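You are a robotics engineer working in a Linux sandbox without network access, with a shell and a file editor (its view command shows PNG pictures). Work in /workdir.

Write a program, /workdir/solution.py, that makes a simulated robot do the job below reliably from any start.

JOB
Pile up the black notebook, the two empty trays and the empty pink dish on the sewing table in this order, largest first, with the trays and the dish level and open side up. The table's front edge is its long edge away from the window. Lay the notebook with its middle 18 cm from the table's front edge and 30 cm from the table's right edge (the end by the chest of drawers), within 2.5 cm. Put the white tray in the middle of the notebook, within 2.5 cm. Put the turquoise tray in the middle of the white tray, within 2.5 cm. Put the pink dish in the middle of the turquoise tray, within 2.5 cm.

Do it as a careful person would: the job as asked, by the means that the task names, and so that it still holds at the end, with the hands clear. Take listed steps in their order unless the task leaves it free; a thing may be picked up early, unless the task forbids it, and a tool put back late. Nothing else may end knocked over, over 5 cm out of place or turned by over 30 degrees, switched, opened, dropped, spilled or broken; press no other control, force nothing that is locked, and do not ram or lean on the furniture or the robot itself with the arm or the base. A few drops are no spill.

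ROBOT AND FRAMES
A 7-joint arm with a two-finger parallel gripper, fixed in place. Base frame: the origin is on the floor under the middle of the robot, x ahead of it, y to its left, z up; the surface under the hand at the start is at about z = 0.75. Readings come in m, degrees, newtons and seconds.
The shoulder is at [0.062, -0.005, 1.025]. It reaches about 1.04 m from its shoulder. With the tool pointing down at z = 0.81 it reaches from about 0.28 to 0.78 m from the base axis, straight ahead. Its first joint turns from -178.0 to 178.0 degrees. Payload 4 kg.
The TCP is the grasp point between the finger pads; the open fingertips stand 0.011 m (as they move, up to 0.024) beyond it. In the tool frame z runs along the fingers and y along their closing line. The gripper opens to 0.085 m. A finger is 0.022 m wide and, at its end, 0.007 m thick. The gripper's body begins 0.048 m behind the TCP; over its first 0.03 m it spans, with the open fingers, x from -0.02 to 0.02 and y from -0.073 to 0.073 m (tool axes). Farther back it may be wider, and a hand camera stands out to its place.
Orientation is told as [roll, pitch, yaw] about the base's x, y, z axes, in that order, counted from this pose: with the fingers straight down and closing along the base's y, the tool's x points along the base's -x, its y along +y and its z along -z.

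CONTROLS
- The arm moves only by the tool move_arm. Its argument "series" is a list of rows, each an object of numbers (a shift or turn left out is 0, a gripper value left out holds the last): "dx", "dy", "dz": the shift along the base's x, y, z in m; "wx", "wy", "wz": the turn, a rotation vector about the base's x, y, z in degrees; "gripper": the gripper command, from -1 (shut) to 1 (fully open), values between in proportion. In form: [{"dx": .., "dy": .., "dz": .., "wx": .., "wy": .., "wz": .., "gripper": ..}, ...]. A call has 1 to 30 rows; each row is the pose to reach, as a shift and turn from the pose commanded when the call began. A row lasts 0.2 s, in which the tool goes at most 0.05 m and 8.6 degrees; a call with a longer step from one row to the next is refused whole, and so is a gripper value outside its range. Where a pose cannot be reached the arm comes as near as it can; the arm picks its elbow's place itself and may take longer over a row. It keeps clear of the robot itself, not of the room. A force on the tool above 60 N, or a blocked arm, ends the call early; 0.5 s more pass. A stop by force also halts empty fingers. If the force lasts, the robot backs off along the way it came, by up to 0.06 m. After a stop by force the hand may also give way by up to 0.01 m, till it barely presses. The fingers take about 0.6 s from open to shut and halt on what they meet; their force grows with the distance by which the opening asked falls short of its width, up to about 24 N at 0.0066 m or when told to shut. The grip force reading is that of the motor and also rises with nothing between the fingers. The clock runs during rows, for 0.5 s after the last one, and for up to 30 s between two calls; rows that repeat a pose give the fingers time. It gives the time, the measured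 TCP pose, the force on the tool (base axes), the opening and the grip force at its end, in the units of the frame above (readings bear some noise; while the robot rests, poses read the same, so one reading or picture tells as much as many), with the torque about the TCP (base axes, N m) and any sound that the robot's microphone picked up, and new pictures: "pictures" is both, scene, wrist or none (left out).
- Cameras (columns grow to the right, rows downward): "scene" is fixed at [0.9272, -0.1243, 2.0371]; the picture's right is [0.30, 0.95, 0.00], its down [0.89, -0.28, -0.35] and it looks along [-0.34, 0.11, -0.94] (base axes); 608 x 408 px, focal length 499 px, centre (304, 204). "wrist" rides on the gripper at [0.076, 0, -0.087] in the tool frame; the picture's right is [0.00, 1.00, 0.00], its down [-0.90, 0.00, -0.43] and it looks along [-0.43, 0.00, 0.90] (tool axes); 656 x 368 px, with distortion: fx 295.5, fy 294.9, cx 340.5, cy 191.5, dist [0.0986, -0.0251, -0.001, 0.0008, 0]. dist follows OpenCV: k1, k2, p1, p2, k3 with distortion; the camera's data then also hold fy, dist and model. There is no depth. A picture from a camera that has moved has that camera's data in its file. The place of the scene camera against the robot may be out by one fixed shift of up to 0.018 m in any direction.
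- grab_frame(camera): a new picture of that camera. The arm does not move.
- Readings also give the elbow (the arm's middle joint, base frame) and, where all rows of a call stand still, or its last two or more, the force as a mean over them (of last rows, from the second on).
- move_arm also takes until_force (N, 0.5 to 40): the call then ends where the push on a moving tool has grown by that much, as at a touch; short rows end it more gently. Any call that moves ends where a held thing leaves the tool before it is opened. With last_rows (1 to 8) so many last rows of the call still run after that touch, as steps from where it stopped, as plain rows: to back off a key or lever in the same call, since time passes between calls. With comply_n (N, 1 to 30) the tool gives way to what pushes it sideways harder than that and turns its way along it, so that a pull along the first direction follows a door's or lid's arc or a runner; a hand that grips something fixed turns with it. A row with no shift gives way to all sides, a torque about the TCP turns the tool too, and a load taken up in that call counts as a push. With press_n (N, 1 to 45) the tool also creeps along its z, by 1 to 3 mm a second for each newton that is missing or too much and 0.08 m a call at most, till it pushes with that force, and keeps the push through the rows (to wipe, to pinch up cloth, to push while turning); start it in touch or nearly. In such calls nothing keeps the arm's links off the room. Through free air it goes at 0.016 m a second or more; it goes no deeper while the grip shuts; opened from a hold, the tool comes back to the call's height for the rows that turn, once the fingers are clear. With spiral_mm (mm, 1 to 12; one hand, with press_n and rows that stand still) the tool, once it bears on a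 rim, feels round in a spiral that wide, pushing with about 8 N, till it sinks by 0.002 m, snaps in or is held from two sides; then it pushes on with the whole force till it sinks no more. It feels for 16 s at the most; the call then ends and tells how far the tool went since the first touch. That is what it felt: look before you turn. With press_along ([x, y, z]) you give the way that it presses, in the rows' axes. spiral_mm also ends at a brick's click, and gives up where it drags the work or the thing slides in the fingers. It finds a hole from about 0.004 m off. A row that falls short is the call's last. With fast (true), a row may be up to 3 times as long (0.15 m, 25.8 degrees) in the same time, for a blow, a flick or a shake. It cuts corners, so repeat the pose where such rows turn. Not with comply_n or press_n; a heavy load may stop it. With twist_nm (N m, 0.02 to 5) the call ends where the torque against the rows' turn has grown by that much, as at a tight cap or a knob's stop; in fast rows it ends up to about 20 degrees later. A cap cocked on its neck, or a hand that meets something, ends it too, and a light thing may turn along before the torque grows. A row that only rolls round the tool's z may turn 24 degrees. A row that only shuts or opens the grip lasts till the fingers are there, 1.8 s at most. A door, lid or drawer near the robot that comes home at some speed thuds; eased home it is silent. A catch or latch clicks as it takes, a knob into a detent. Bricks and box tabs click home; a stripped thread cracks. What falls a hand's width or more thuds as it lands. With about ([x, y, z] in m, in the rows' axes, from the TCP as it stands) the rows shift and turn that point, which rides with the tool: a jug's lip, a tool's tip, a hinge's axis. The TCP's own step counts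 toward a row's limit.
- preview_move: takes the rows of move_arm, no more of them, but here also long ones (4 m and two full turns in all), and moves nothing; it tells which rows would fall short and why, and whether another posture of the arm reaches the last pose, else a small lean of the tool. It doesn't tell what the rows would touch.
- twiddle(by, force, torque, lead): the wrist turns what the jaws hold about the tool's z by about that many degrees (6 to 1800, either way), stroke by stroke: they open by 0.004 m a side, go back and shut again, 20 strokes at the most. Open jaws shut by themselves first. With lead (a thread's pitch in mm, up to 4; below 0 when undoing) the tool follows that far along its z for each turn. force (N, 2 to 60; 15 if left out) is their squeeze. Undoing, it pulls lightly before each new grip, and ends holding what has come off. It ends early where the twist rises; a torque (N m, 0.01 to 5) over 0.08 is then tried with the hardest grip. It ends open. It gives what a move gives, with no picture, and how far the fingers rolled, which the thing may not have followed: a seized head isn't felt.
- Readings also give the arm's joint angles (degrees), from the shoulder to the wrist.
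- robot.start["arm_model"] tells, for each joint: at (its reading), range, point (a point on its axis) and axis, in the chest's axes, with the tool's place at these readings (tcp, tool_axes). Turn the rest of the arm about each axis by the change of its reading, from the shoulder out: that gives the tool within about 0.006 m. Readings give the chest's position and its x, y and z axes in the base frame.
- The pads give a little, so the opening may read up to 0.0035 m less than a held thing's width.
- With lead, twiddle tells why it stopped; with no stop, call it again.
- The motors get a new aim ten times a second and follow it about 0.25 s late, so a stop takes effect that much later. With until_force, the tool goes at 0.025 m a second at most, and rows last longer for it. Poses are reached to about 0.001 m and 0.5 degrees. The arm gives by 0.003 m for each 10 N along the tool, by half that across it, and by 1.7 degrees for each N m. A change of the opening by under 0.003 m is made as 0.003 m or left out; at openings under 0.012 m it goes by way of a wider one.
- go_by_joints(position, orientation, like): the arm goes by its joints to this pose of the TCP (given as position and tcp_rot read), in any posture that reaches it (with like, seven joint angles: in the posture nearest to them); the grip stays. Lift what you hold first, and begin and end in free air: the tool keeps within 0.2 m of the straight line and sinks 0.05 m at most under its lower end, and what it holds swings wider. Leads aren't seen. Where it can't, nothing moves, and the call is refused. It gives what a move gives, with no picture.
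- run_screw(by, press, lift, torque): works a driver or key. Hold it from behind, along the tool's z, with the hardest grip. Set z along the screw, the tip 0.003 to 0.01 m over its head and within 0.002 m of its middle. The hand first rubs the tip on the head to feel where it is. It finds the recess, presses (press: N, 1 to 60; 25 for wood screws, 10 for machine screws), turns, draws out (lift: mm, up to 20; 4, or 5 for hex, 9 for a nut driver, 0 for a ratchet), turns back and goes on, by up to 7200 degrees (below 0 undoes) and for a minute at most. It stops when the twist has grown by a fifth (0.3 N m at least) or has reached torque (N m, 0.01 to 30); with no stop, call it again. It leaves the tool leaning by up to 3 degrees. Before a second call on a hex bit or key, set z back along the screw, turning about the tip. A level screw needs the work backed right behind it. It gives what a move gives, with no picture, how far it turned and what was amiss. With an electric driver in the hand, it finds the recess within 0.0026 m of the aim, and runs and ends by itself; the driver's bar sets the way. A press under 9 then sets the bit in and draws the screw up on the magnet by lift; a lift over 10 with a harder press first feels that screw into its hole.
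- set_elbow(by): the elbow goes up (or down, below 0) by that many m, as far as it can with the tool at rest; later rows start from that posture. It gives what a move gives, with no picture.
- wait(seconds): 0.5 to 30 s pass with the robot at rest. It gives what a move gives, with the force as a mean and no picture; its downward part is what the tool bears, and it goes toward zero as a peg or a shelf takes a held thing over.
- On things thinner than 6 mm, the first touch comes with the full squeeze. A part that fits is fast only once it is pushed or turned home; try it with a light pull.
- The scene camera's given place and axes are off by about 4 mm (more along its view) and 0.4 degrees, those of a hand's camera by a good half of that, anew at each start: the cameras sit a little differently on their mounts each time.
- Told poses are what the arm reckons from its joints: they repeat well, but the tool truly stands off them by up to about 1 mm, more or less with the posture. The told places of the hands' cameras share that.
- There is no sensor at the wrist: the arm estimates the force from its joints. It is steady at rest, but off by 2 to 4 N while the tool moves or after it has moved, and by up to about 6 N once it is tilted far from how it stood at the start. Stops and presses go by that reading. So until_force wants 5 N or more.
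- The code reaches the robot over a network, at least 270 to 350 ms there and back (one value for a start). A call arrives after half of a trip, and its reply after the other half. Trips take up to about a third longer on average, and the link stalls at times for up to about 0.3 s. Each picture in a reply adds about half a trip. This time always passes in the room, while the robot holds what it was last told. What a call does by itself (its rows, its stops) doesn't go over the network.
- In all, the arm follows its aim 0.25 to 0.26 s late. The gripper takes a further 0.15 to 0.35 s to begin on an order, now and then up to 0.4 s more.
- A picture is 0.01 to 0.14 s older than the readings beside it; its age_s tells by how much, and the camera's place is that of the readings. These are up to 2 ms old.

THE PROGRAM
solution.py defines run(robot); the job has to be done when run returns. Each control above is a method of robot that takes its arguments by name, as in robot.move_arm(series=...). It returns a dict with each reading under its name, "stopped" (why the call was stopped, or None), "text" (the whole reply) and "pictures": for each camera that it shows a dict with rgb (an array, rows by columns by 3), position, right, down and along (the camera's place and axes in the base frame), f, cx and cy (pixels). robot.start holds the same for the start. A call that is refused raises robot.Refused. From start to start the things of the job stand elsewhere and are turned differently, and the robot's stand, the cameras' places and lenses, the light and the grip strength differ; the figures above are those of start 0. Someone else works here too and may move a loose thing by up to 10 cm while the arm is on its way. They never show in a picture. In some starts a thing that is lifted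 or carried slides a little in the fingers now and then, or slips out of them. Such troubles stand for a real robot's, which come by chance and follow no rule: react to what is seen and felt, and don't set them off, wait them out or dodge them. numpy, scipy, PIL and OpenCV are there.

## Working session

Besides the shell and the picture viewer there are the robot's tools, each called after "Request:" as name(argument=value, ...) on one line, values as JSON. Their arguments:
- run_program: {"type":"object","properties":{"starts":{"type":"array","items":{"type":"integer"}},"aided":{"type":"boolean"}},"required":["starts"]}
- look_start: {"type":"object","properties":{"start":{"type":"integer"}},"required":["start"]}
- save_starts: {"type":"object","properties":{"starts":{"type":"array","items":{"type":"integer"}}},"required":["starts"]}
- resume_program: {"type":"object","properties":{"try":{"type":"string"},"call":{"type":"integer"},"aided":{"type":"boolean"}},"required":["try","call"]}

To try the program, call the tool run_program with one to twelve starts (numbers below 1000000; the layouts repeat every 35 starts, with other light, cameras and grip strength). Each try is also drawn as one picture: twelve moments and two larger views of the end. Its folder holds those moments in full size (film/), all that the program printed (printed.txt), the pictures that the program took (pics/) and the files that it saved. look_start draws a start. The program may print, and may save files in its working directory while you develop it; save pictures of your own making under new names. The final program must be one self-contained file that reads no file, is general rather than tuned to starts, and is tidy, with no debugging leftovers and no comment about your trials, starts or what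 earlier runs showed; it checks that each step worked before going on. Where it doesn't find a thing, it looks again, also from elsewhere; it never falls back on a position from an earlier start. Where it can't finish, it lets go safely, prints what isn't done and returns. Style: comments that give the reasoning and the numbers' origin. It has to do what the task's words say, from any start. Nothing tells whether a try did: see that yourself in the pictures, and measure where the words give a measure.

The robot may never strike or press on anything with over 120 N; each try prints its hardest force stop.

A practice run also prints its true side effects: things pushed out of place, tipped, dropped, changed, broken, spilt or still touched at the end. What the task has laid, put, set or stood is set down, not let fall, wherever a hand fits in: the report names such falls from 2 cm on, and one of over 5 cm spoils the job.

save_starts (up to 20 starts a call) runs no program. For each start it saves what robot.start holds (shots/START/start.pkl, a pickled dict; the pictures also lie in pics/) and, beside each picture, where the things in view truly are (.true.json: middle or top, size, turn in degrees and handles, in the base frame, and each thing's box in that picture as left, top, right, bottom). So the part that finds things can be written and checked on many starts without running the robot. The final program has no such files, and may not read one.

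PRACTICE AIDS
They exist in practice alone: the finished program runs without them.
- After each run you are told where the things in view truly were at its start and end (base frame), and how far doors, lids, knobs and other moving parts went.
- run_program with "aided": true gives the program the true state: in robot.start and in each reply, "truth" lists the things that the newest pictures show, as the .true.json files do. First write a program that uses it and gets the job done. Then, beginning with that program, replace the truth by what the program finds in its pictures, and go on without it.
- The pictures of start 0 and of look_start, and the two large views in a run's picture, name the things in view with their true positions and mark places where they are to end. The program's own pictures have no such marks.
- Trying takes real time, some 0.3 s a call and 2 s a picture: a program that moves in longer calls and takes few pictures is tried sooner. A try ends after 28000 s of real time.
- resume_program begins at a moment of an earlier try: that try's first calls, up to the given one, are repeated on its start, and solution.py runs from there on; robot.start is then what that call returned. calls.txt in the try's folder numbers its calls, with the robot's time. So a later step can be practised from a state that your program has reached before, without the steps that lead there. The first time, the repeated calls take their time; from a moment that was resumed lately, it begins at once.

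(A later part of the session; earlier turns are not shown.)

Request:
run_program(starts=[2042,2043,2044,2045,2046,2047,2048,2049,2050,2051,2052,2053])

```text
start 2042: the program ran to its end; ended at 159 s after 99 calls; force stops 0; side effects: none; picture: runs/033_start2042/film.png
truly, at the start (base frame, m): notebook middle [0.35, 0.372, 0.756], turned -90.0 degrees; front of the sewing table top [0.355, 0.6, 0.75], turned -90.0 degrees; clip tray middle [0.753, -0.027, 0.759], turned -90.0 degrees; bobbin tray middle [0.633, -0.087, 0.758], turned -90.0 degrees; clip tray top [0.753, -0.027, 0.753], turned -90.0 degrees; button dish middle [0.471, -0.16, 0.762], turned -90.0 degrees; tailor's chalk middle [0.531, 0.18, 0.753], turned -90.0 degrees; stitch dial middle [0.633, 0.339, 0.984], turned to 0.0 degrees (shut 0.0, open 120.0); stitch length dial middle [0.615, 0.339, 0.9], turned to 60.0 degrees (shut 0.0, open 120.0); handwheel middle [0.7, 0.257, 0.984], turned to 0.0 degrees (shut 0.0, open 360.0); bobbin winder switch middle [0.681, 0.319, 1.047], slid to 0.0 (shut 0.0, open 0.007); bobbin winder spindle middle [0.692, 0.318, 1.05], turned to 0.0 degrees (shut 0.0, open 360.0); power switch middle [0.65, 0.266, 0.796], turned to 24.0 degrees (shut 0.0, open 24.0); spool of thread middle [0.718, 0.388, 1.066], turned -90.0 degrees; sewing machine middle [0.657, 0.487, 0.92], turned -90.0 degrees; speed slider middle [0.653, 0.506, 1.004], slid to 0.0 (shut 0.0, open 0.042)
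truly, at the end (base frame, m): notebook middle [0.417, 0.04, 0.756], turned -90.0 degrees; front of the sewing table top [0.355, 0.6, 0.75], turned -90.0 degrees; clip tray middle [0.418, 0.032, 0.772], turned 180.0 degrees; bobbin tray middle [0.418, 0.039, 0.775], turned 0.0 degrees; clip tray top [0.418, 0.032, 0.766], turned 180.0 degrees; button dish middle [0.419, 0.041, 0.795], turned 180.0 degrees; tailor's chalk middle [0.531, 0.18, 0.753], turned -90.0 degrees; handwheel middle [0.7, 0.257, 0.984], turned to 0.0 degrees (shut 0.0, open 360.0); stitch length dial middle [0.615, 0.339, 0.9], turned to 60.0 degrees (shut 0.0, open 120.0); power switch middle [0.65, 0.266, 0.796], turned to 24.0 degrees (shut 0.0, open 24.0); stitch dial middle [0.633, 0.339, 0.984], turned to 0.0 degrees (shut 0.0, open 120.0); bobbin winder switch middle [0.681, 0.319, 1.047], slid to 0.0 (shut 0.0, open 0.007); bobbin winder spindle middle [0.692, 0.318, 1.05], turned to 0.0 degrees (shut 0.0, open 360.0)
truly, parts that move: stitch dial turns from 0 (shut) to 120 (open) degrees: 0 at the start, 0 to 0 on the way, 0 at the end; stitch length dial turns from 0 (shut) to 120 (open) degrees: 60 at the start, 60 to 60 on the way, 60 at the end; handwheel turns from 0 (shut) to 360 (open) degrees: 0 at the start, 0 to 0 on the way, 0 at the end; bobbin winder switch slides from 0 (shut) to 7 (open) mm: 0 at the start, 0 to 0 on the way, 0 at the end; bobbin winder spindle turns from 0 (shut) to 360 (open) degrees: 0 at the start, 0 to 0 on the way, 0 at the end; power switch turns from 0 (shut) to 24 (open) degrees: 24 at the start, 24 to 24 on the way, 24 at the end; speed slider slides from 0 (shut) to 42 (open) mm: 0 at the start, 0 to 0 on the way, 0 at the end; accessory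 drawer slides from 0 (shut) to 56 (open) mm: 0 at the start, 0 to 0 on the way, 0 at the end
The pile is done.

start 2043: the program ran to its end; ended at 180 s after 110 calls; force stops 0; side effects: none; picture: runs/033_start2043/film.png
truly, at the start (base frame, m): notebook middle [0.535, 0.365, 0.756], turned -90.0 degrees; front of the sewing table top [0.455, 0.55, 0.75], turned -90.0 degrees; clip tray middle [0.88, -0.102, 0.759], turned -90.0 degrees; bobbin tray middle [0.676, -0.103, 0.758], turned -90.0 degrees; clip tray top [0.88, -0.102, 0.753], turned -90.0 degrees; button dish middle [0.467, -0.2, 0.762], turned -90.0 degrees; stitch length dial middle [0.715, 0.289, 0.9], turned to 60.0 degrees (shut 0.0, open 120.0); stitch dial middle [0.733, 0.289, 0.984], turned to 0.0 degrees (shut 0.0, open 120.0); tailor's chalk middle [0.631, 0.13, 0.753], turned -90.0 degrees; power switch middle [0.75, 0.216, 0.796], turned to 24.0 degrees (shut 0.0, open 24.0); handwheel middle [0.8, 0.207, 0.984], turned to 0.0 degrees (shut 0.0, open 360.0); bobbin winder switch middle [0.781, 0.269, 1.047], slid to 0.0 (shut 0.0, open 0.007); bobbin winder spindle middle [0.792, 0.268, 1.05], turned to 0.0 degrees (shut 0.0, open 360.0); sewing machine middle [0.757, 0.437, 0.92], turned -90.0 degrees; accessory drawer middle [0.686, 0.533, 0.778], slid to 0.0 (shut 0.0, open 0.056)
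truly, at the end (base frame, m): notebook middle [0.511, -0.011, 0.756], turned -90.0 degrees; front of the sewing table top [0.455, 0.55, 0.75], turned -90.0 degrees; clip tray middle [0.513, -0.006, 0.772], turned 0.0 degrees; bobbin tray middle [0.513, -0.013, 0.775], turned 0.0 degrees; clip tray top [0.513, -0.006, 0.766], turned 0.0 degrees; button dish middle [0.513, -0.005, 0.795], turned -180.0 degrees; tailor's chalk middle [0.631, 0.13, 0.753], turned -90.0 degrees; handwheel middle [0.8, 0.207, 0.984], turned to 0.0 degrees (shut 0.0, open 360.0); stitch length dial middle [0.715, 0.289, 0.9], turned to 60.0 degrees (shut 0.0, open 120.0); power switch middle [0.75, 0.216, 0.796], turned to 24.0 degrees (shut 0.0, open 24.0); stitch dial middle [0.733, 0.289, 0.984], turned to 0.0 degrees (shut 0.0, open 120.0); bobbin winder switch middle [0.781, 0.269, 1.047], slid to 0.0 (shut 0.0, open 0.007); bobbin winder spindle middle [0.792, 0.268, 1.05], turned to 0.0 degrees (shut 0.0, open 360.0)
truly, parts that move: stitch length dial turns from 0 (shut) to 120 (open) degrees: 60 at the start, 60 to 60 on the way, 60 at the end; stitch dial turns from 0 (shut) to 120 (open) degrees: 0 at the start, 0 to 0 on the way, 0 at the end; power switch turns from 0 (shut) to 24 (open) degrees: 24 at the start, 24 to 24 on the way, 24 at the end; handwheel turns from 0 (shut) to 360 (open) degrees: 0 at the start, 0 to 0 on the way, 0 at the end; bobbin winder switch slides from 0 (shut) to 7 (open) mm: 0 at the start, 0 to 0 on the way, 0 at the end; bobbin winder spindle turns from 0 (shut) to 360 (open) degrees: 0 at the start, 0 to 0 on the way, 0 at the end; accessory drawer slides from 0 (shut) to 56 (open) mm: 0 at the start, 0 to 0 on the way, 0 at the end; bobbin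 cover catch slides from 0 (shut) to 4 (open) mm: -0 at the start, -0 to -0 on the way, -0 at the end
The pile is done.

start 2044: the program ran to its end; ended at 171 s after 103 calls; force stops 0; side effects: none; picture: runs/033_start2044/film.png
truly, at the start (base frame, m): notebook middle [0.422, 0.472, 0.756], turned -90.0 degrees; front of the sewing table top [0.405, 0.55, 0.75], turned -90.0 degrees; clip tray middle [0.664, 0.037, 0.759], turned -90.0 degrees; bobbin tray middle [0.651, -0.194, 0.758], turned -90.0 degrees; clip tray top [0.664, 0.037, 0.753], turned -90.0 degrees; button dish middle [0.376, -0.23, 0.762], turned -90.0 degrees; tailor's chalk middle [0.581, 0.13, 0.753], turned -90.0 degrees; stitch dial middle [0.683, 0.289, 0.984], turned to 0.0 degrees (shut 0.0, open 120.0); stitch length dial middle [0.665, 0.289, 0.9], turned to 60.0 degrees (shut 0.0, open 120.0); handwheel middle [0.75, 0.207, 0.984], turned to 0.0 degrees (shut 0.0, open 360.0); bobbin winder switch middle [0.731, 0.269, 1.047], slid to 0.0 (shut 0.0, open 0.007); bobbin winder spindle middle [0.742, 0.268, 1.05], turned to 0.0 degrees (shut 0.0, open 360.0); power switch middle [0.7, 0.216, 0.796], turned to 24.0 degrees (shut 0.0, open 24.0); spool of thread middle [0.768, 0.338, 1.066], turned -90.0 degrees; sewing machine middle [0.707, 0.437, 0.92], turned -90.0 degrees
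truly, at the end (base frame, m): notebook middle [0.465, -0.01, 0.756], turned -89.0 degrees; front of the sewing table top [0.405, 0.55, 0.75], turned -90.0 degrees; clip tray middle [0.465, -0.018, 0.772], turned 2.0 degrees; bobbin tray middle [0.464, -0.011, 0.775], turned 2.0 degrees; clip tray top [0.465, -0.018, 0.766], turned 2.0 degrees; button dish middle [0.463, -0.01, 0.795], turned -178.0 degrees; tailor's chalk middle [0.581, 0.13, 0.753], turned -90.0 degrees; handwheel middle [0.75, 0.207, 0.984], turned to 0.0 degrees (shut 0.0, open 360.0); stitch length dial middle [0.665, 0.289, 0.9], turned to 60.0 degrees (shut 0.0, open 120.0); power switch middle [0.7, 0.216, 0.796], turned to 24.0 degrees (shut 0.0, open 24.0); stitch dial middle [0.683, 0.289, 0.984], turned to 0.0 degrees (shut 0.0, open 120.0); bobbin winder switch middle [0.731, 0.269, 1.047], slid to 0.0 (shut 0.0, open 0.007); bobbin winder spindle middle [0.742, 0.268, 1.05], turned to 0.0 degrees (shut 0.0, open 360.0)
truly, parts that move: stitch dial turns from 0 (shut) to 120 (open) degrees: 0 at the start, 0 to 0 on the way, 0 at the end; stitch length dial turns from 0 (shut) to 120 (open) degrees: 60 at the start, 60 to 60 on the way, 60 at the end; handwheel turns from 0 (shut) to 360 (open) degrees: 0 at the start, 0 to 0 on the way, 0 at the end; bobbin winder switch slides from 0 (shut) to 7 (open) mm: 0 at the start, 0 to 0 on the way, 0 at the end; bobbin winder spindle turns from 0 (shut) to 360 (open) degrees: 0 at the start, 0 to 0 on the way, 0 at the end; power switch turns from 0 (shut) to 24 (open) degrees: 24 at the start, 24 to 24 on the way, 24 at the end; accessory drawer slides from 0 (shut) to 56 (open) mm: 0 at the start, 0 to 0 on the way, 0 at the end
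The pile is done.

start 2045: the program ran to its end; ended at 151 s after 95 calls; force stops 0; side effects: none; picture: runs/033_start2045/film.png
truly, at the start (base frame, m): notebook middle [0.497, 0.211, 0.756], turned -90.0 degrees; front of the sewing table top [0.455, 0.5, 0.75], turned -90.0 degrees; clip tray middle [0.685, -0.058, 0.759], turned -90.0 degrees; bobbin tray middle [0.627, -0.258, 0.758], turned -90.0 degrees; clip tray top [0.685, -0.058, 0.753], turned -90.0 degrees; button dish middle [0.382, -0.262, 0.762], turned -90.0 degrees; tailor's chalk middle [0.631, 0.08, 0.753], turned -90.0 degrees; stitch dial middle [0.733, 0.239, 0.984], turned to 0.0 degrees (shut 0.0, open 120.0); stitch length dial middle [0.715, 0.239, 0.9], turned to 60.0 degrees (shut 0.0, open 120.0); handwheel middle [0.8, 0.157, 0.984], turned to 0.0 degrees (shut 0.0, open 360.0); bobbin winder switch middle [0.781, 0.219, 1.047], slid to 0.0 (shut 0.0, open 0.007); bobbin winder spindle middle [0.792, 0.218, 1.05], turned to 0.0 degrees (shut 0.0, open 360.0); power switch middle [0.75, 0.166, 0.796], turned to 24.0 degrees (shut 0.0, open 24.0)
truly, at the end (base frame, m): notebook middle [0.512, -0.059, 0.756], turned -90.0 degrees; front of the sewing table top [0.455, 0.5, 0.75], turned -90.0 degrees; clip tray middle [0.512, -0.068, 0.772], turned 0.0 degrees; bobbin tray middle [0.513, -0.061, 0.775], turned 0.0 degrees; clip tray top [0.512, -0.068, 0.766], turned 0.0 degrees; button dish middle [0.513, -0.061, 0.795], turned 180.0 degrees; tailor's chalk middle [0.631, 0.08, 0.753], turned -90.0 degrees; handwheel middle [0.8, 0.157, 0.984], turned to 0.0 degrees (shut 0.0, open 360.0); stitch length dial middle [0.715, 0.239, 0.9],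 turned to 60.0 degrees (shut 0.0, open 120.0); power switch middle [0.75, 0.166, 0.796], turned to 24.0 degrees (shut 0.0, open 24.0); stitch dial middle [0.733, 0.239, 0.984], turned to 0.0 degrees (shut 0.0, open 120.0); bobbin winder switch middle [0.781, 0.219, 1.047], slid to 0.0 (shut 0.0, open 0.007); bobbin winder spindle middle [0.792, 0.218, 1.05], turned to 0.0 degrees (shut 0.0, open 360.0)
truly, parts that move: stitch dial turns from 0 (shut) to 120 (open) degrees: 0 at the start, 0 to 0 on the way, 0 at the end; stitch length dial turns from 0 (shut) to 120 (open) degrees: 60 at the start, 60 to 60 on the way, 60 at the end; handwheel turns from 0 (shut) to 360 (open) degrees: 0 at the start, 0 to 0 on the way, 0 at the end; bobbin winder switch slides from 0 (shut) to 7 (open) mm: 0 at the start, 0 to 0 on the way, 0 at the end; bobbin winder spindle turns from 0 (shut) to 360 (open) degrees: 0 at the start, 0 to 0 on the way, 0 at the end; power switch turns from 0 (shut) to 24 (open) degrees: 24 at the start, 24 to 24 on the way, 24 at the end; speed slider slides from 0 (shut) to 42 (open) mm: 0 at the start, 0 to 0 on the way, 0 at the end; accessory drawer slides from 0 (shut) to 56 (open) mm: 0 at the start, 0 to 0 on the way, 0 at the end
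The pile is done.

start 2046: the program ran to its end; ended at 179 s after 112 calls; force stops 0; side effects: none; picture: runs/033_start2046/film.png
truly, at the start (base frame, m): notebook middle [0.353, 0.369, 0.756], turned -90.0 degrees; front of the sewing table top [0.355, 0.55, 0.75], turned -90.0 degrees; clip tray middle [0.87, -0.049, 0.759], turned -90.0 degrees; bobbin tray middle [0.546, -0.209, 0.758], turned -90.0 degrees; clip tray top [0.87, -0.049, 0.753], turned -90.0 degrees; button dish middle [0.28, -0.25, 0.762], turned -90.0 degrees; stitch length dial middle [0.615, 0.289, 0.9], turned to 60.0 degrees (shut 0.0, open 120.0); stitch dial middle [0.633, 0.289, 0.984], turned to 0.0 degrees (shut 0.0, open 120.0); tailor's chalk middle [0.531, 0.13, 0.753], turned -90.0 degrees; bobbin winder switch middle [0.681, 0.269, 1.047], slid to 0.0 (shut 0.0, open 0.007); bobbin winder spindle middle [0.692, 0.268, 1.05], turned to 0.0 degrees (shut 0.0, open 360.0); speed slider middle [0.653, 0.456, 1.004], slid to 0.0 (shut 0.0, open 0.042); handwheel middle [0.7, 0.207, 0.984], turned to 0.0 degrees (shut 0.0, open 360.0); sewing machine middle [0.657, 0.437, 0.92], turned -90.0 degrees; spool of thread middle [0.718, 0.338, 1.066], turned -90.0 degrees; accessory drawer middle [0.586, 0.533, 0.778], slid to 0.0 (shut 0.0, open 0.056)
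truly, at the end (base frame, m): notebook middle [0.417, -0.009, 0.756], turned -90.0 degrees; front of the sewing table top [0.355, 0.55, 0.75], turned -90.0 degrees; clip tray middle [0.417, -0.012, 0.772], turned 0.0 degrees; bobbin tray middle [0.417, -0.008, 0.775], turned 0.0 degrees; clip tray top [0.417, -0.012, 0.766], turned 0.0 degrees; button dish middle [0.417, -0.007, 0.795], turned -180.0 degrees; tailor's chalk middle [0.531, 0.13, 0.753], turned -90.0 degrees; handwheel middle [0.7, 0.207, 0.984], turned to 0.0 degrees (shut 0.0, open 360.0); stitch length dial middle [0.615, 0.289, 0.9], turned to 60.0 degrees (shut 0.0, open 120.0); stitch dial middle [0.633, 0.289, 0.984], turned to 0.0 degrees (shut 0.0, open 120.0); bobbin winder switch middle [0.681, 0.269, 1.047], slid to 0.0 (shut 0.0, open 0.007); bobbin winder spindle middle [0.692, 0.268, 1.05], turned to 0.0 degrees (shut 0.0, open 360.0)
truly, parts that move: stitch length dial turns from 0 (shut) to 120 (open) degrees: 60 at the start, 60 to 60 on the way, 60 at the end; stitch dial turns from 0 (shut) to 120 (open) degrees: 0 at the start, 0 to 0 on the way, 0 at the end; bobbin winder switch slides from 0 (shut) to 7 (open) mm: 0 at the start, 0 to 0 on the way, 0 at the end; bobbin winder spindle turns from 0 (shut) to 360 (open) degrees: 0 at the start, 0 to 0 on the way, 0 at the end; speed slider slides from 0 (shut) to 42 (open) mm: 0 at the start, 0 to 0 on the way, 0 at the end; handwheel turns from 0 (shut) to 360 (open) degrees: 0 at the start, 0 to 0 on the way, 0 at the end; accessory drawer slides from 0 (shut) to 56 (open) mm: 0 at the start, 0 to 0 on the way, 0 at the end; power switch turns from 0 (shut) to 24 (open) degrees: 24 at the start, 24 to 24 on the way, 24 at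 the end
The white tray slipped out of the fingers.
The pile is done.

start 2047: the program ran to its end; ended at 176 s after 109 calls; force stops 0; side effects: none; picture: runs/033_start2047/film.png
truly, at the start (base frame, m): notebook middle [0.47, 0.21, 0.756], turned -90.0 degrees; front of the sewing table top [0.455, 0.55, 0.75], turned -90.0 degrees; clip tray middle [0.726, 0.008, 0.759], turned -90.0 degrees; bobbin tray middle [0.747, -0.226, 0.758], turned -90.0 degrees; clip tray top [0.726, 0.008, 0.753], turned -90.0 degrees; button dish middle [0.383, -0.246, 0.762], turned -90.0 degrees; tailor's chalk middle [0.631, 0.13, 0.753], turned -90.0 degrees; stitch dial middle [0.733, 0.289, 0.984], turned to 0.0 degrees (shut 0.0, open 120.0); stitch length dial middle [0.715, 0.289, 0.9], turned to 60.0 degrees (shut 0.0, open 120.0); handwheel middle [0.8, 0.207, 0.984], turned to 0.0 degrees (shut 0.0, open 360.0); bobbin winder switch middle [0.781, 0.269, 1.047], slid to 0.0 (shut 0.0, open 0.007); bobbin winder spindle middle [0.792, 0.268, 1.05], turned to 0.0 degrees (shut 0.0, open 360.0); power switch middle [0.75, 0.216, 0.796], turned to 24.0 degrees (shut 0.0, open 24.0)
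truly, at the end (base frame, m): notebook middle [0.514, -0.009, 0.756], turned -90.0 degrees; front of the sewing table top [0.455, 0.55, 0.75], turned -90.0 degrees; clip tray middle [0.514, -0.018, 0.772], turned 0.0 degrees; bobbin tray middle [0.515, -0.011, 0.775], turned 0.0 degrees; clip tray top [0.514, -0.018, 0.766], turned 0.0 degrees; button dish middle [0.516, -0.009, 0.795], turned 180.0 degrees; tailor's chalk middle [0.631, 0.13, 0.753], turned -90.0 degrees; handwheel middle [0.8, 0.207, 0.984], turned to 0.0 degrees (shut 0.0, open 360.0); stitch length dial middle [0.715, 0.289, 0.9], turned to 60.0 degrees (shut 0.0, open 120.0); power switch middle [0.75, 0.216, 0.796], turned to 24.0 degrees (shut 0.0, open 24.0); stitch dial middle [0.733, 0.289, 0.984], turned to 0.0 degrees (shut 0.0, open 120.0); bobbin winder switch middle [0.781, 0.269, 1.047], slid to 0.0 (shut 0.0, open 0.007); bobbin winder spindle middle [0.792, 0.268, 1.05], turned to 0.0 degrees (shut 0.0, open 360.0)
truly, parts that move: stitch dial turns from 0 (shut) to 120 (open) degrees: 0 at the start, 0 to 0 on the way, 0 at the end; stitch length dial turns from 0 (shut) to 120 (open) degrees: 60 at the start, 60 to 60 on the way, 60 at the end; handwheel turns from 0 (shut) to 360 (open) degrees: 0 at the start, 0 to 0 on the way, 0 at the end; bobbin winder switch slides from 0 (shut) to 7 (open) mm: 0 at the start, 0 to 0 on the way, 0 at the end; bobbin winder spindle turns from 0 (shut) to 360 (open) degrees: 0 at the start, 0 to 0 on the way, 0 at the end; power switch turns from 0 (shut) to 24 (open) degrees: 24 at the start, 24 to 24 on the way, 24 at the end; accessory drawer slides from 0 (shut) to 56 (open) mm: 0 at the start, 0 to 0 on the way, 0 at the end
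The pile is done.

start 2048: the program ran to its end; ended at 153 s after 95 calls; force stops 0; side effects: none; picture: runs/033_start2048/film.png
truly, at the start (base frame, m): notebook middle [0.475, 0.384, 0.756], turned -90.0 degrees; front of the sewing table top [0.405, 0.55, 0.75], turned -90.0 degrees; clip tray middle [0.655, -0.037, 0.759], turned -90.0 degrees; bobbin tray middle [0.668, -0.247, 0.758], turned -90.0 degrees; clip tray top [0.655, -0.037, 0.753], turned -90.0 degrees; button dish middle [0.332, -0.214, 0.762], turned -90.0 degrees; tailor's chalk middle [0.581, 0.13, 0.753], turned -90.0 degrees; handwheel middle [0.75, 0.207, 0.984], turned to 0.0 degrees (shut 0.0, open 360.0); power switch middle [0.7, 0.216, 0.796], turned to 24.0 degrees (shut 0.0, open 24.0); stitch dial middle [0.683, 0.289, 0.984], turned to 0.0 degrees (shut 0.0, open 120.0); stitch length dial middle [0.665, 0.289, 0.9], turned to 60.0 degrees (shut 0.0, open 120.0); bobbin winder switch middle [0.731, 0.269, 1.047], slid to 0.0 (shut 0.0, open 0.007); bobbin winder spindle middle [0.742, 0.268, 1.05], turned to 0.0 degrees (shut 0.0, open 360.0)
truly, at the end (base frame, m): notebook middle [0.456, -0.01, 0.756], turned -90.0 degrees; front of the sewing table top [0.405, 0.55, 0.75], turned -90.0 degrees; clip tray middle [0.456, -0.02, 0.772], turned 0.0 degrees; bobbin tray middle [0.456, -0.013, 0.775], turned 0.0 degrees; clip tray top [0.456, -0.02, 0.766], turned 0.0 degrees; button dish middle [0.456, -0.012, 0.795], turned -180.0 degrees; tailor's chalk middle [0.581, 0.13, 0.753], turned -90.0 degrees; handwheel middle [0.75, 0.207, 0.984], turned to 0.0 degrees (shut 0.0, open 360.0); stitch length dial middle [0.665, 0.289, 0.9],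 turned to 60.0 degrees (shut 0.0, open 120.0); power switch middle [0.7, 0.216, 0.796], turned to 24.0 degrees (shut 0.0, open 24.0); stitch dial middle [0.683, 0.289, 0.984], turned to 0.0 degrees (shut 0.0, open 120.0); bobbin winder switch middle [0.731, 0.269, 1.047], slid to 0.0 (shut 0.0, open 0.007); bobbin winder spindle middle [0.742, 0.268, 1.05], turned to 0.0 degrees (shut 0.0, open 360.0)
truly, parts that move: handwheel turns from 0 (shut) to 360 (open) degrees: 0 at the start, 0 to 0 on the way, 0 at the end; power switch turns from 0 (shut) to 24 (open) degrees: 24 at the start, 24 to 24 on the way, 24 at the end; stitch dial turns from 0 (shut) to 120 (open) degrees: 0 at the start, 0 to 0 on the way, 0 at the end; stitch length dial turns from 0 (shut) to 120 (open) degrees: 60 at the start, 60 to 60 on the way, 60 at the end; bobbin winder switch slides from 0 (shut) to 7 (open) mm: 0 at the start, 0 to 0 on the way, 0 at the end; bobbin winder spindle turns from 0 (shut) to 360 (open) degrees: 0 at the start, 0 to 0 on the way, 0 at the end; speed slider slides from 0 (shut) to 42 (open) mm: 0 at the start, 0 to 0 on the way, 0 at the end; accessory drawer slides from 0 (shut) to 56 (open) mm: 0 at the start, 0 to 0 on the way, 0 at the end
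The pile is done.

start 2049: the program ran to its end; ended at 177 s after 106 calls; force stops 0; side effects: none; picture: runs/033_start2049/film.png
truly, at the start (base frame, m): notebook middle [0.469, 0.454, 0.756], turned -90.0 degrees; front of the sewing table top [0.405, 0.5, 0.75], turned -90.0 degrees; clip tray middle [0.666, -0.015, 0.759], turned -90.0 degrees; bobbin tray middle [0.636, -0.246, 0.758], turned -90.0 degrees; clip tray top [0.666, -0.015, 0.753], turned -90.0 degrees; button dish middle [0.436, -0.254, 0.762], turned -90.0 degrees
truly, at the end (base frame, m): notebook middle [0.463, -0.06, 0.756], turned -90.0 degrees; front of the sewing table top [0.405, 0.5, 0.75], turned -90.0 degrees; clip tray middle [0.464, -0.069, 0.772], turned 1.0 degrees; bobbin tray middle [0.464, -0.063, 0.775], turned 1.0 degrees; clip tray top [0.464, -0.069, 0.766], turned 1.0 degrees; button dish middle [0.464, -0.062, 0.795], turned -179.0 degrees; tailor's chalk middle [0.581, 0.08, 0.753], turned -90.0 degrees; handwheel middle [0.75, 0.157, 0.984], turned to 0.0 degrees (shut 0.0, open 360.0); stitch length dial middle [0.665, 0.239, 0.9], turned to 60.0 degrees (shut 0.0, open 120.0); stitch dial middle [0.683, 0.239, 0.984], turned to 0.0 degrees (shut 0.0, open 120.0); bobbin winder switch middle [0.731, 0.219, 1.047], slid to 0.0 (shut 0.0, open 0.007); bobbin winder spindle middle [0.742, 0.218, 1.05], turned to 0.0 degrees (shut 0.0, open 360.0)
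truly, parts that move: handwheel turns from 0 (shut) to 360 (open) degrees: 0 at the start, 0 to 0 on the way, 0 at the end; bobbin winder switch slides from 0 (shut) to 7 (open) mm: 0 at the start, 0 to 0 on the way, 0 at the end; stitch dial turns from 0 (shut) to 120 (open) degrees: 0 at the start, 0 to 0 on the way, 0 at the end; bobbin winder spindle turns from 0 (shut) to 360 (open) degrees: 0 at the start, 0 to 0 on the way, 0 at the end; stitch length dial turns from 0 (shut) to 120 (open) degrees: 60 at the start, 60 to 60 on the way, 60 at the end; speed slider slides from 0 (shut) to 42 (open) mm: 0 at the start, 0 to 0 on the way, 0 at the end; power switch turns from 0 (shut) to 24 (open) degrees: 24 at the start, 24 to 24 on the way, 24 at the end; accessory drawer slides from 0 (shut) to 56 (open) mm: 0 at the start, 0 to 0 on the way, 0 at the end
The white tray slipped out of the fingers.
The pile is done.

start 2050: the program ran to its end; ended at 178 s after 110 calls; force stops 0; side effects: none; picture: runs/033_start2050/film.png
truly, at the start (base frame, m): notebook middle [0.408, 0.338, 0.756], turned -90.0 degrees; front of the sewing table top [0.405, 0.55, 0.75], turned -90.0 degrees; clip tray middle [0.657, 0.002, 0.759], turned -90.0 degrees; bobbin tray middle [0.659, -0.245, 0.758], turned -90.0 degrees; clip tray top [0.657, 0.002, 0.753], turned -90.0 degrees; button dish middle [0.413, -0.245, 0.762], turned -90.0 degrees; stitch dial middle [0.683, 0.289, 0.984], turned to 0.0 degrees (shut 0.0, open 120.0); stitch length dial middle [0.665, 0.289, 0.9], turned to 60.0 degrees (shut 0.0, open 120.0); bobbin winder switch middle [0.731, 0.269, 1.047], slid to 0.0 (shut 0.0, open 0.007); bobbin winder spindle middle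 [0.742, 0.268, 1.05], turned to 0.0 degrees (shut 0.0, open 360.0); handwheel middle [0.75, 0.207, 0.984], turned to 0.0 degrees (shut 0.0, open 360.0); spool of thread middle [0.768, 0.338, 1.066], turned -90.0 degrees; sewing machine middle [0.707, 0.437, 0.92], turned -90.0 degrees; tailor's chalk middle [0.581, 0.13, 0.753], turned -90.0 degrees; power switch middle [0.7, 0.216, 0.796], turned to 24.0 degrees (shut 0.0, open 24.0); accessory drawer middle [0.636, 0.533, 0.778], slid to 0.0 (shut 0.0, open 0.056)
truly, at the end (base frame, m): notebook middle [0.464, -0.009, 0.756], turned -90.0 degrees; front of the sewing table top [0.405, 0.55, 0.75], turned -90.0 degrees; clip tray middle [0.464, -0.014, 0.772], turned 1.0 degrees; bobbin tray middle [0.465, -0.009, 0.775], turned 1.0 degrees; clip tray top [0.464, -0.014, 0.766], turned 1.0 degrees; button dish middle [0.464, -0.007, 0.795], turned -179.0 degrees; tailor's chalk middle [0.581, 0.13, 0.753], turned -90.0 degrees; handwheel middle [0.75, 0.207, 0.984], turned to 0.0 degrees (shut 0.0, open 360.0); stitch length dial middle [0.665, 0.289, 0.9], turned to 60.0 degrees (shut 0.0, open 120.0); power switch middle [0.7, 0.216, 0.796], turned to 24.0 degrees (shut 0.0, open 24.0); stitch dial middle [0.683, 0.289, 0.984], turned to 0.0 degrees (shut 0.0, open 120.0); bobbin winder switch middle [0.731, 0.269, 1.047], slid to 0.0 (shut 0.0, open 0.007); bobbin winder spindle middle [0.742, 0.268, 1.05], turned to 0.0 degrees (shut 0.0, open 360.0)
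truly, parts that move: stitch dial turns from 0 (shut) to 120 (open) degrees: 0 at the start, 0 to 0 on the way, 0 at the end; stitch length dial turns from 0 (shut) to 120 (open) degrees: 60 at the start, 60 to 60 on the way, 60 at the end; bobbin winder switch slides from 0 (shut) to 7 (open) mm: 0 at the start, 0 to 0 on the way, 0 at the end; bobbin winder spindle turns from 0 (shut) to 360 (open) degrees: 0 at the start, 0 to 0 on the way, 0 at the end; handwheel turns from 0 (shut) to 360 (open) degrees: 0 at the start, 0 to 0 on the way, 0 at the end; power switch turns from 0 (shut) to 24 (open) degrees: 24 at the start, 24 to 24 on the way, 24 at the end; accessory drawer slides from 0 (shut) to 56 (open) mm: 0 at the start, 0 to 0 on the way, 0 at the end; presser foot slides from 0 (shut) to 9 (open) mm: 1 at the start, 1 to 1 on the way, 1 at the end
The white tray slipped out of the fingers.
The pile is done.

start 2051: the program ran to its end; ended at 198 s after 132 calls; force stops 0; side effects: none; picture: runs/033_start2051/film.png
truly, at the start (base frame, m): notebook middle [0.427, 0.316, 0.756], turned -90.0 degrees; front of the sewing table top [0.405, 0.5, 0.75], turned -90.0 degrees; clip tray middle [0.83, -0.176, 0.759], turned -90.0 degrees; bobbin tray middle [0.628, -0.223, 0.758], turned -90.0 degrees; clip tray top [0.83, -0.176, 0.753], turned -90.0 degrees; button dish middle [0.493, -0.281, 0.762], turned -90.0 degrees; tailor's chalk middle [0.581, 0.08, 0.753], turned -90.0 degrees; handwheel middle [0.75, 0.157, 0.984], turned to 0.0 degrees (shut 0.0, open 360.0); stitch dial middle [0.683, 0.239, 0.984], turned to 0.0 degrees (shut 0.0, open 120.0); bobbin winder switch middle [0.731, 0.219, 1.047], slid to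 0.0 (shut 0.0, open 0.007); stitch length dial middle [0.665, 0.239, 0.9], turned to 60.0 degrees (shut 0.0, open 120.0); bobbin winder spindle middle [0.742, 0.218, 1.05], turned to 0.0 degrees (shut 0.0, open 360.0); power switch middle [0.7, 0.166, 0.796], turned to 24.0 degrees (shut 0.0, open 24.0)
truly, at the end (base frame, m): notebook middle [0.462, -0.058, 0.756], turned -90.0 degrees; front of the sewing table top [0.405, 0.5, 0.75], turned -90.0 degrees; clip tray middle [0.461, -0.063, 0.772], turned 0.0 degrees; bobbin tray middle [0.462, -0.058, 0.775], turned 1.0 degrees; clip tray top [0.461, -0.063, 0.766], turned 0.0 degrees; button dish middle [0.462, -0.056, 0.795], turned -180.0 degrees; tailor's chalk middle [0.581, 0.08, 0.753], turned -90.0 degrees; handwheel middle [0.75, 0.157, 0.984], turned to 0.0 degrees (shut 0.0, open 360.0); stitch length dial middle [0.665, 0.239, 0.9], turned to 60.0 degrees (shut 0.0, open 120.0); stitch dial middle [0.683, 0.239, 0.984], turned to 0.0 degrees (shut 0.0, open 120.0); bobbin winder switch middle [0.731, 0.219, 1.047], slid to 0.0 (shut 0.0, open 0.007); bobbin winder spindle middle [0.742, 0.218, 1.05], turned to 0.0 degrees (shut 0.0, open 360.0)
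truly, parts that move: handwheel turns from 0 (shut) to 360 (open) degrees: 0 at the start, 0 to 0 on the way, 0 at the end; stitch dial turns from 0 (shut) to 120 (open) degrees: 0 at the start, 0 to 0 on the way, 0 at the end; bobbin winder switch slides from 0 (shut) to 7 (open) mm: 0 at the start, 0 to 0 on the way, 0 at the end; stitch length dial turns from 0 (shut) to 120 (open) degrees: 60 at the start, 60 to 60 on the way, 60 at the end; bobbin winder spindle turns from 0 (shut) to 360 (open) degrees: 0 at the start, 0 to 0 on the way, 0 at the end; power switch turns from 0 (shut) to 24 (open) degrees: 24 at the start, 24 to 24 on the way, 24 at the end; speed slider slides from 0 (shut) to 42 (open) mm: 0 at the start, 0 to 0 on the way, 0 at the end; reverse button slides from 0 (shut) to 2 (open) mm: -0 at the start, -0 to -0 on the way, -0 at the end
The white tray slipped out of the fingers.
The turquoise tray slipped out of the fingers.
The pile is done.

start 2052: the program ran to its end; ended at 144 s after 95 calls; force stops 0; side effects: none; picture: runs/033_start2052/film.png
truly, at the start (base frame, m): notebook middle [0.433, 0.186, 0.756], turned -90.0 degrees; front of the sewing table top [0.405, 0.55, 0.75], turned -90.0 degrees; clip tray middle [0.669, 0.069, 0.759], turned -90.0 degrees; bobbin tray middle [0.654, -0.127, 0.758], turned -90.0 degrees; clip tray top [0.669, 0.069, 0.753], turned -90.0 degrees; button dish middle [0.476, -0.239, 0.762], turned -90.0 degrees; tailor's chalk middle [0.581, 0.13, 0.753], turned -90.0 degrees; power switch middle [0.7, 0.216, 0.796], turned to 24.0 degrees (shut 0.0, open 24.0); stitch length dial middle [0.665, 0.289, 0.9], turned to 60.0 degrees (shut 0.0, open 120.0)
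truly, at the end (base frame, m): notebook middle [0.463, -0.01, 0.756], turned -90.0 degrees; front of the sewing table top [0.405, 0.55, 0.75], turned -90.0 degrees; clip tray middle [0.464, -0.018, 0.772], turned 0.0 degrees; bobbin tray middle [0.464, -0.012, 0.775], turned 0.0 degrees; clip tray top [0.464, -0.018, 0.766], turned 0.0 degrees; button dish middle [0.464, -0.011, 0.795], turned -180.0 degrees; tailor's chalk middle [0.581, 0.13, 0.753], turned -90.0 degrees; stitch length dial middle [0.665, 0.289, 0.9], turned to 60.0 degrees (shut 0.0, open 120.0); power switch middle [0.7, 0.216, 0.796], turned to 24.0 degrees (shut 0.0, open 24.0)
truly, parts that move: power switch turns from 0 (shut) to 24 (open) degrees: 24 at the start, 24 to 24 on the way, 24 at the end; stitch length dial turns from 0 (shut) to 120 (open) degrees: 60 at the start, 60 to 60 on the way, 60 at the end; stitch dial turns from 0 (shut) to 120 (open) degrees: 0 at the start, 0 to 0 on the way, 0 at the end; handwheel turns from 0 (shut) to 360 (open) degrees: 0 at the start, 0 to 0 on the way, 0 at the end; accessory drawer slides from 0 (shut) to 56 (open) mm: 0 at the start, 0 to 0 on the way, 0 at the end
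The pile is done.

start 2053: the program ran to its end; ended at 161 s after 102 calls; force stops 0; side effects: none; picture: runs/033_start2053/film.png
truly, at the start (base frame, m): notebook middle [0.437, 0.327, 0.756], turned -90.0 degrees; front of the sewing table top [0.405, 0.6, 0.75], turned -90.0 degrees; clip tray middle [0.645, 0.026, 0.759], turned -90.0 degrees; bobbin tray middle [0.7, -0.17, 0.758], turned -90.0 degrees; clip tray top [0.645, 0.026, 0.753], turned -90.0 degrees; button dish middle [0.51, -0.197, 0.762], turned -90.0 degrees
truly, at the end (base frame, m): notebook middle [0.464, 0.038, 0.756], turned -90.0 degrees; front of the sewing table top [0.405, 0.6, 0.75], turned -90.0 degrees; clip tray middle [0.465, 0.033, 0.772], turned 0.0 degrees; bobbin tray middle [0.465, 0.038, 0.775], turned 0.0 degrees; clip tray top [0.465, 0.033, 0.766], turned 0.0 degrees; button dish middle [0.466, 0.04, 0.795], turned 180.0 degrees; tailor's chalk middle [0.581, 0.18, 0.753], turned -90.0 degrees; handwheel middle [0.75, 0.257, 0.984], turned to 0.0 degrees (shut 0.0, open 360.0); stitch length dial middle [0.665, 0.339, 0.9], turned to 60.0 degrees (shut 0.0, open 120.0); power switch middle [0.7, 0.266, 0.796], turned to 24.0 degrees (shut 0.0, open 24.0); stitch dial middle [0.683, 0.339, 0.984], turned to 0.0 degrees (shut 0.0, open 120.0)
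truly, parts that move: stitch dial turns from 0 (shut) to 120 (open) degrees: 0 at the start, 0 to 0 on the way, 0 at the end; handwheel turns from 0 (shut) to 360 (open) degrees: 0 at the start, 0 to 0 on the way, 0 at the end; stitch length dial turns from 0 (shut) to 120 (open) degrees: 60 at the start, 60 to 60 on the way, 60 at the end; power switch turns from 0 (shut) to 24 (open) degrees: 24 at the start, 24 to 24 on the way, 24 at the end; accessory drawer slides from 0 (shut) to 56 (open) mm: 0 at the start, 0 to 0 on the way, 0 at the end
The pile is done.
```

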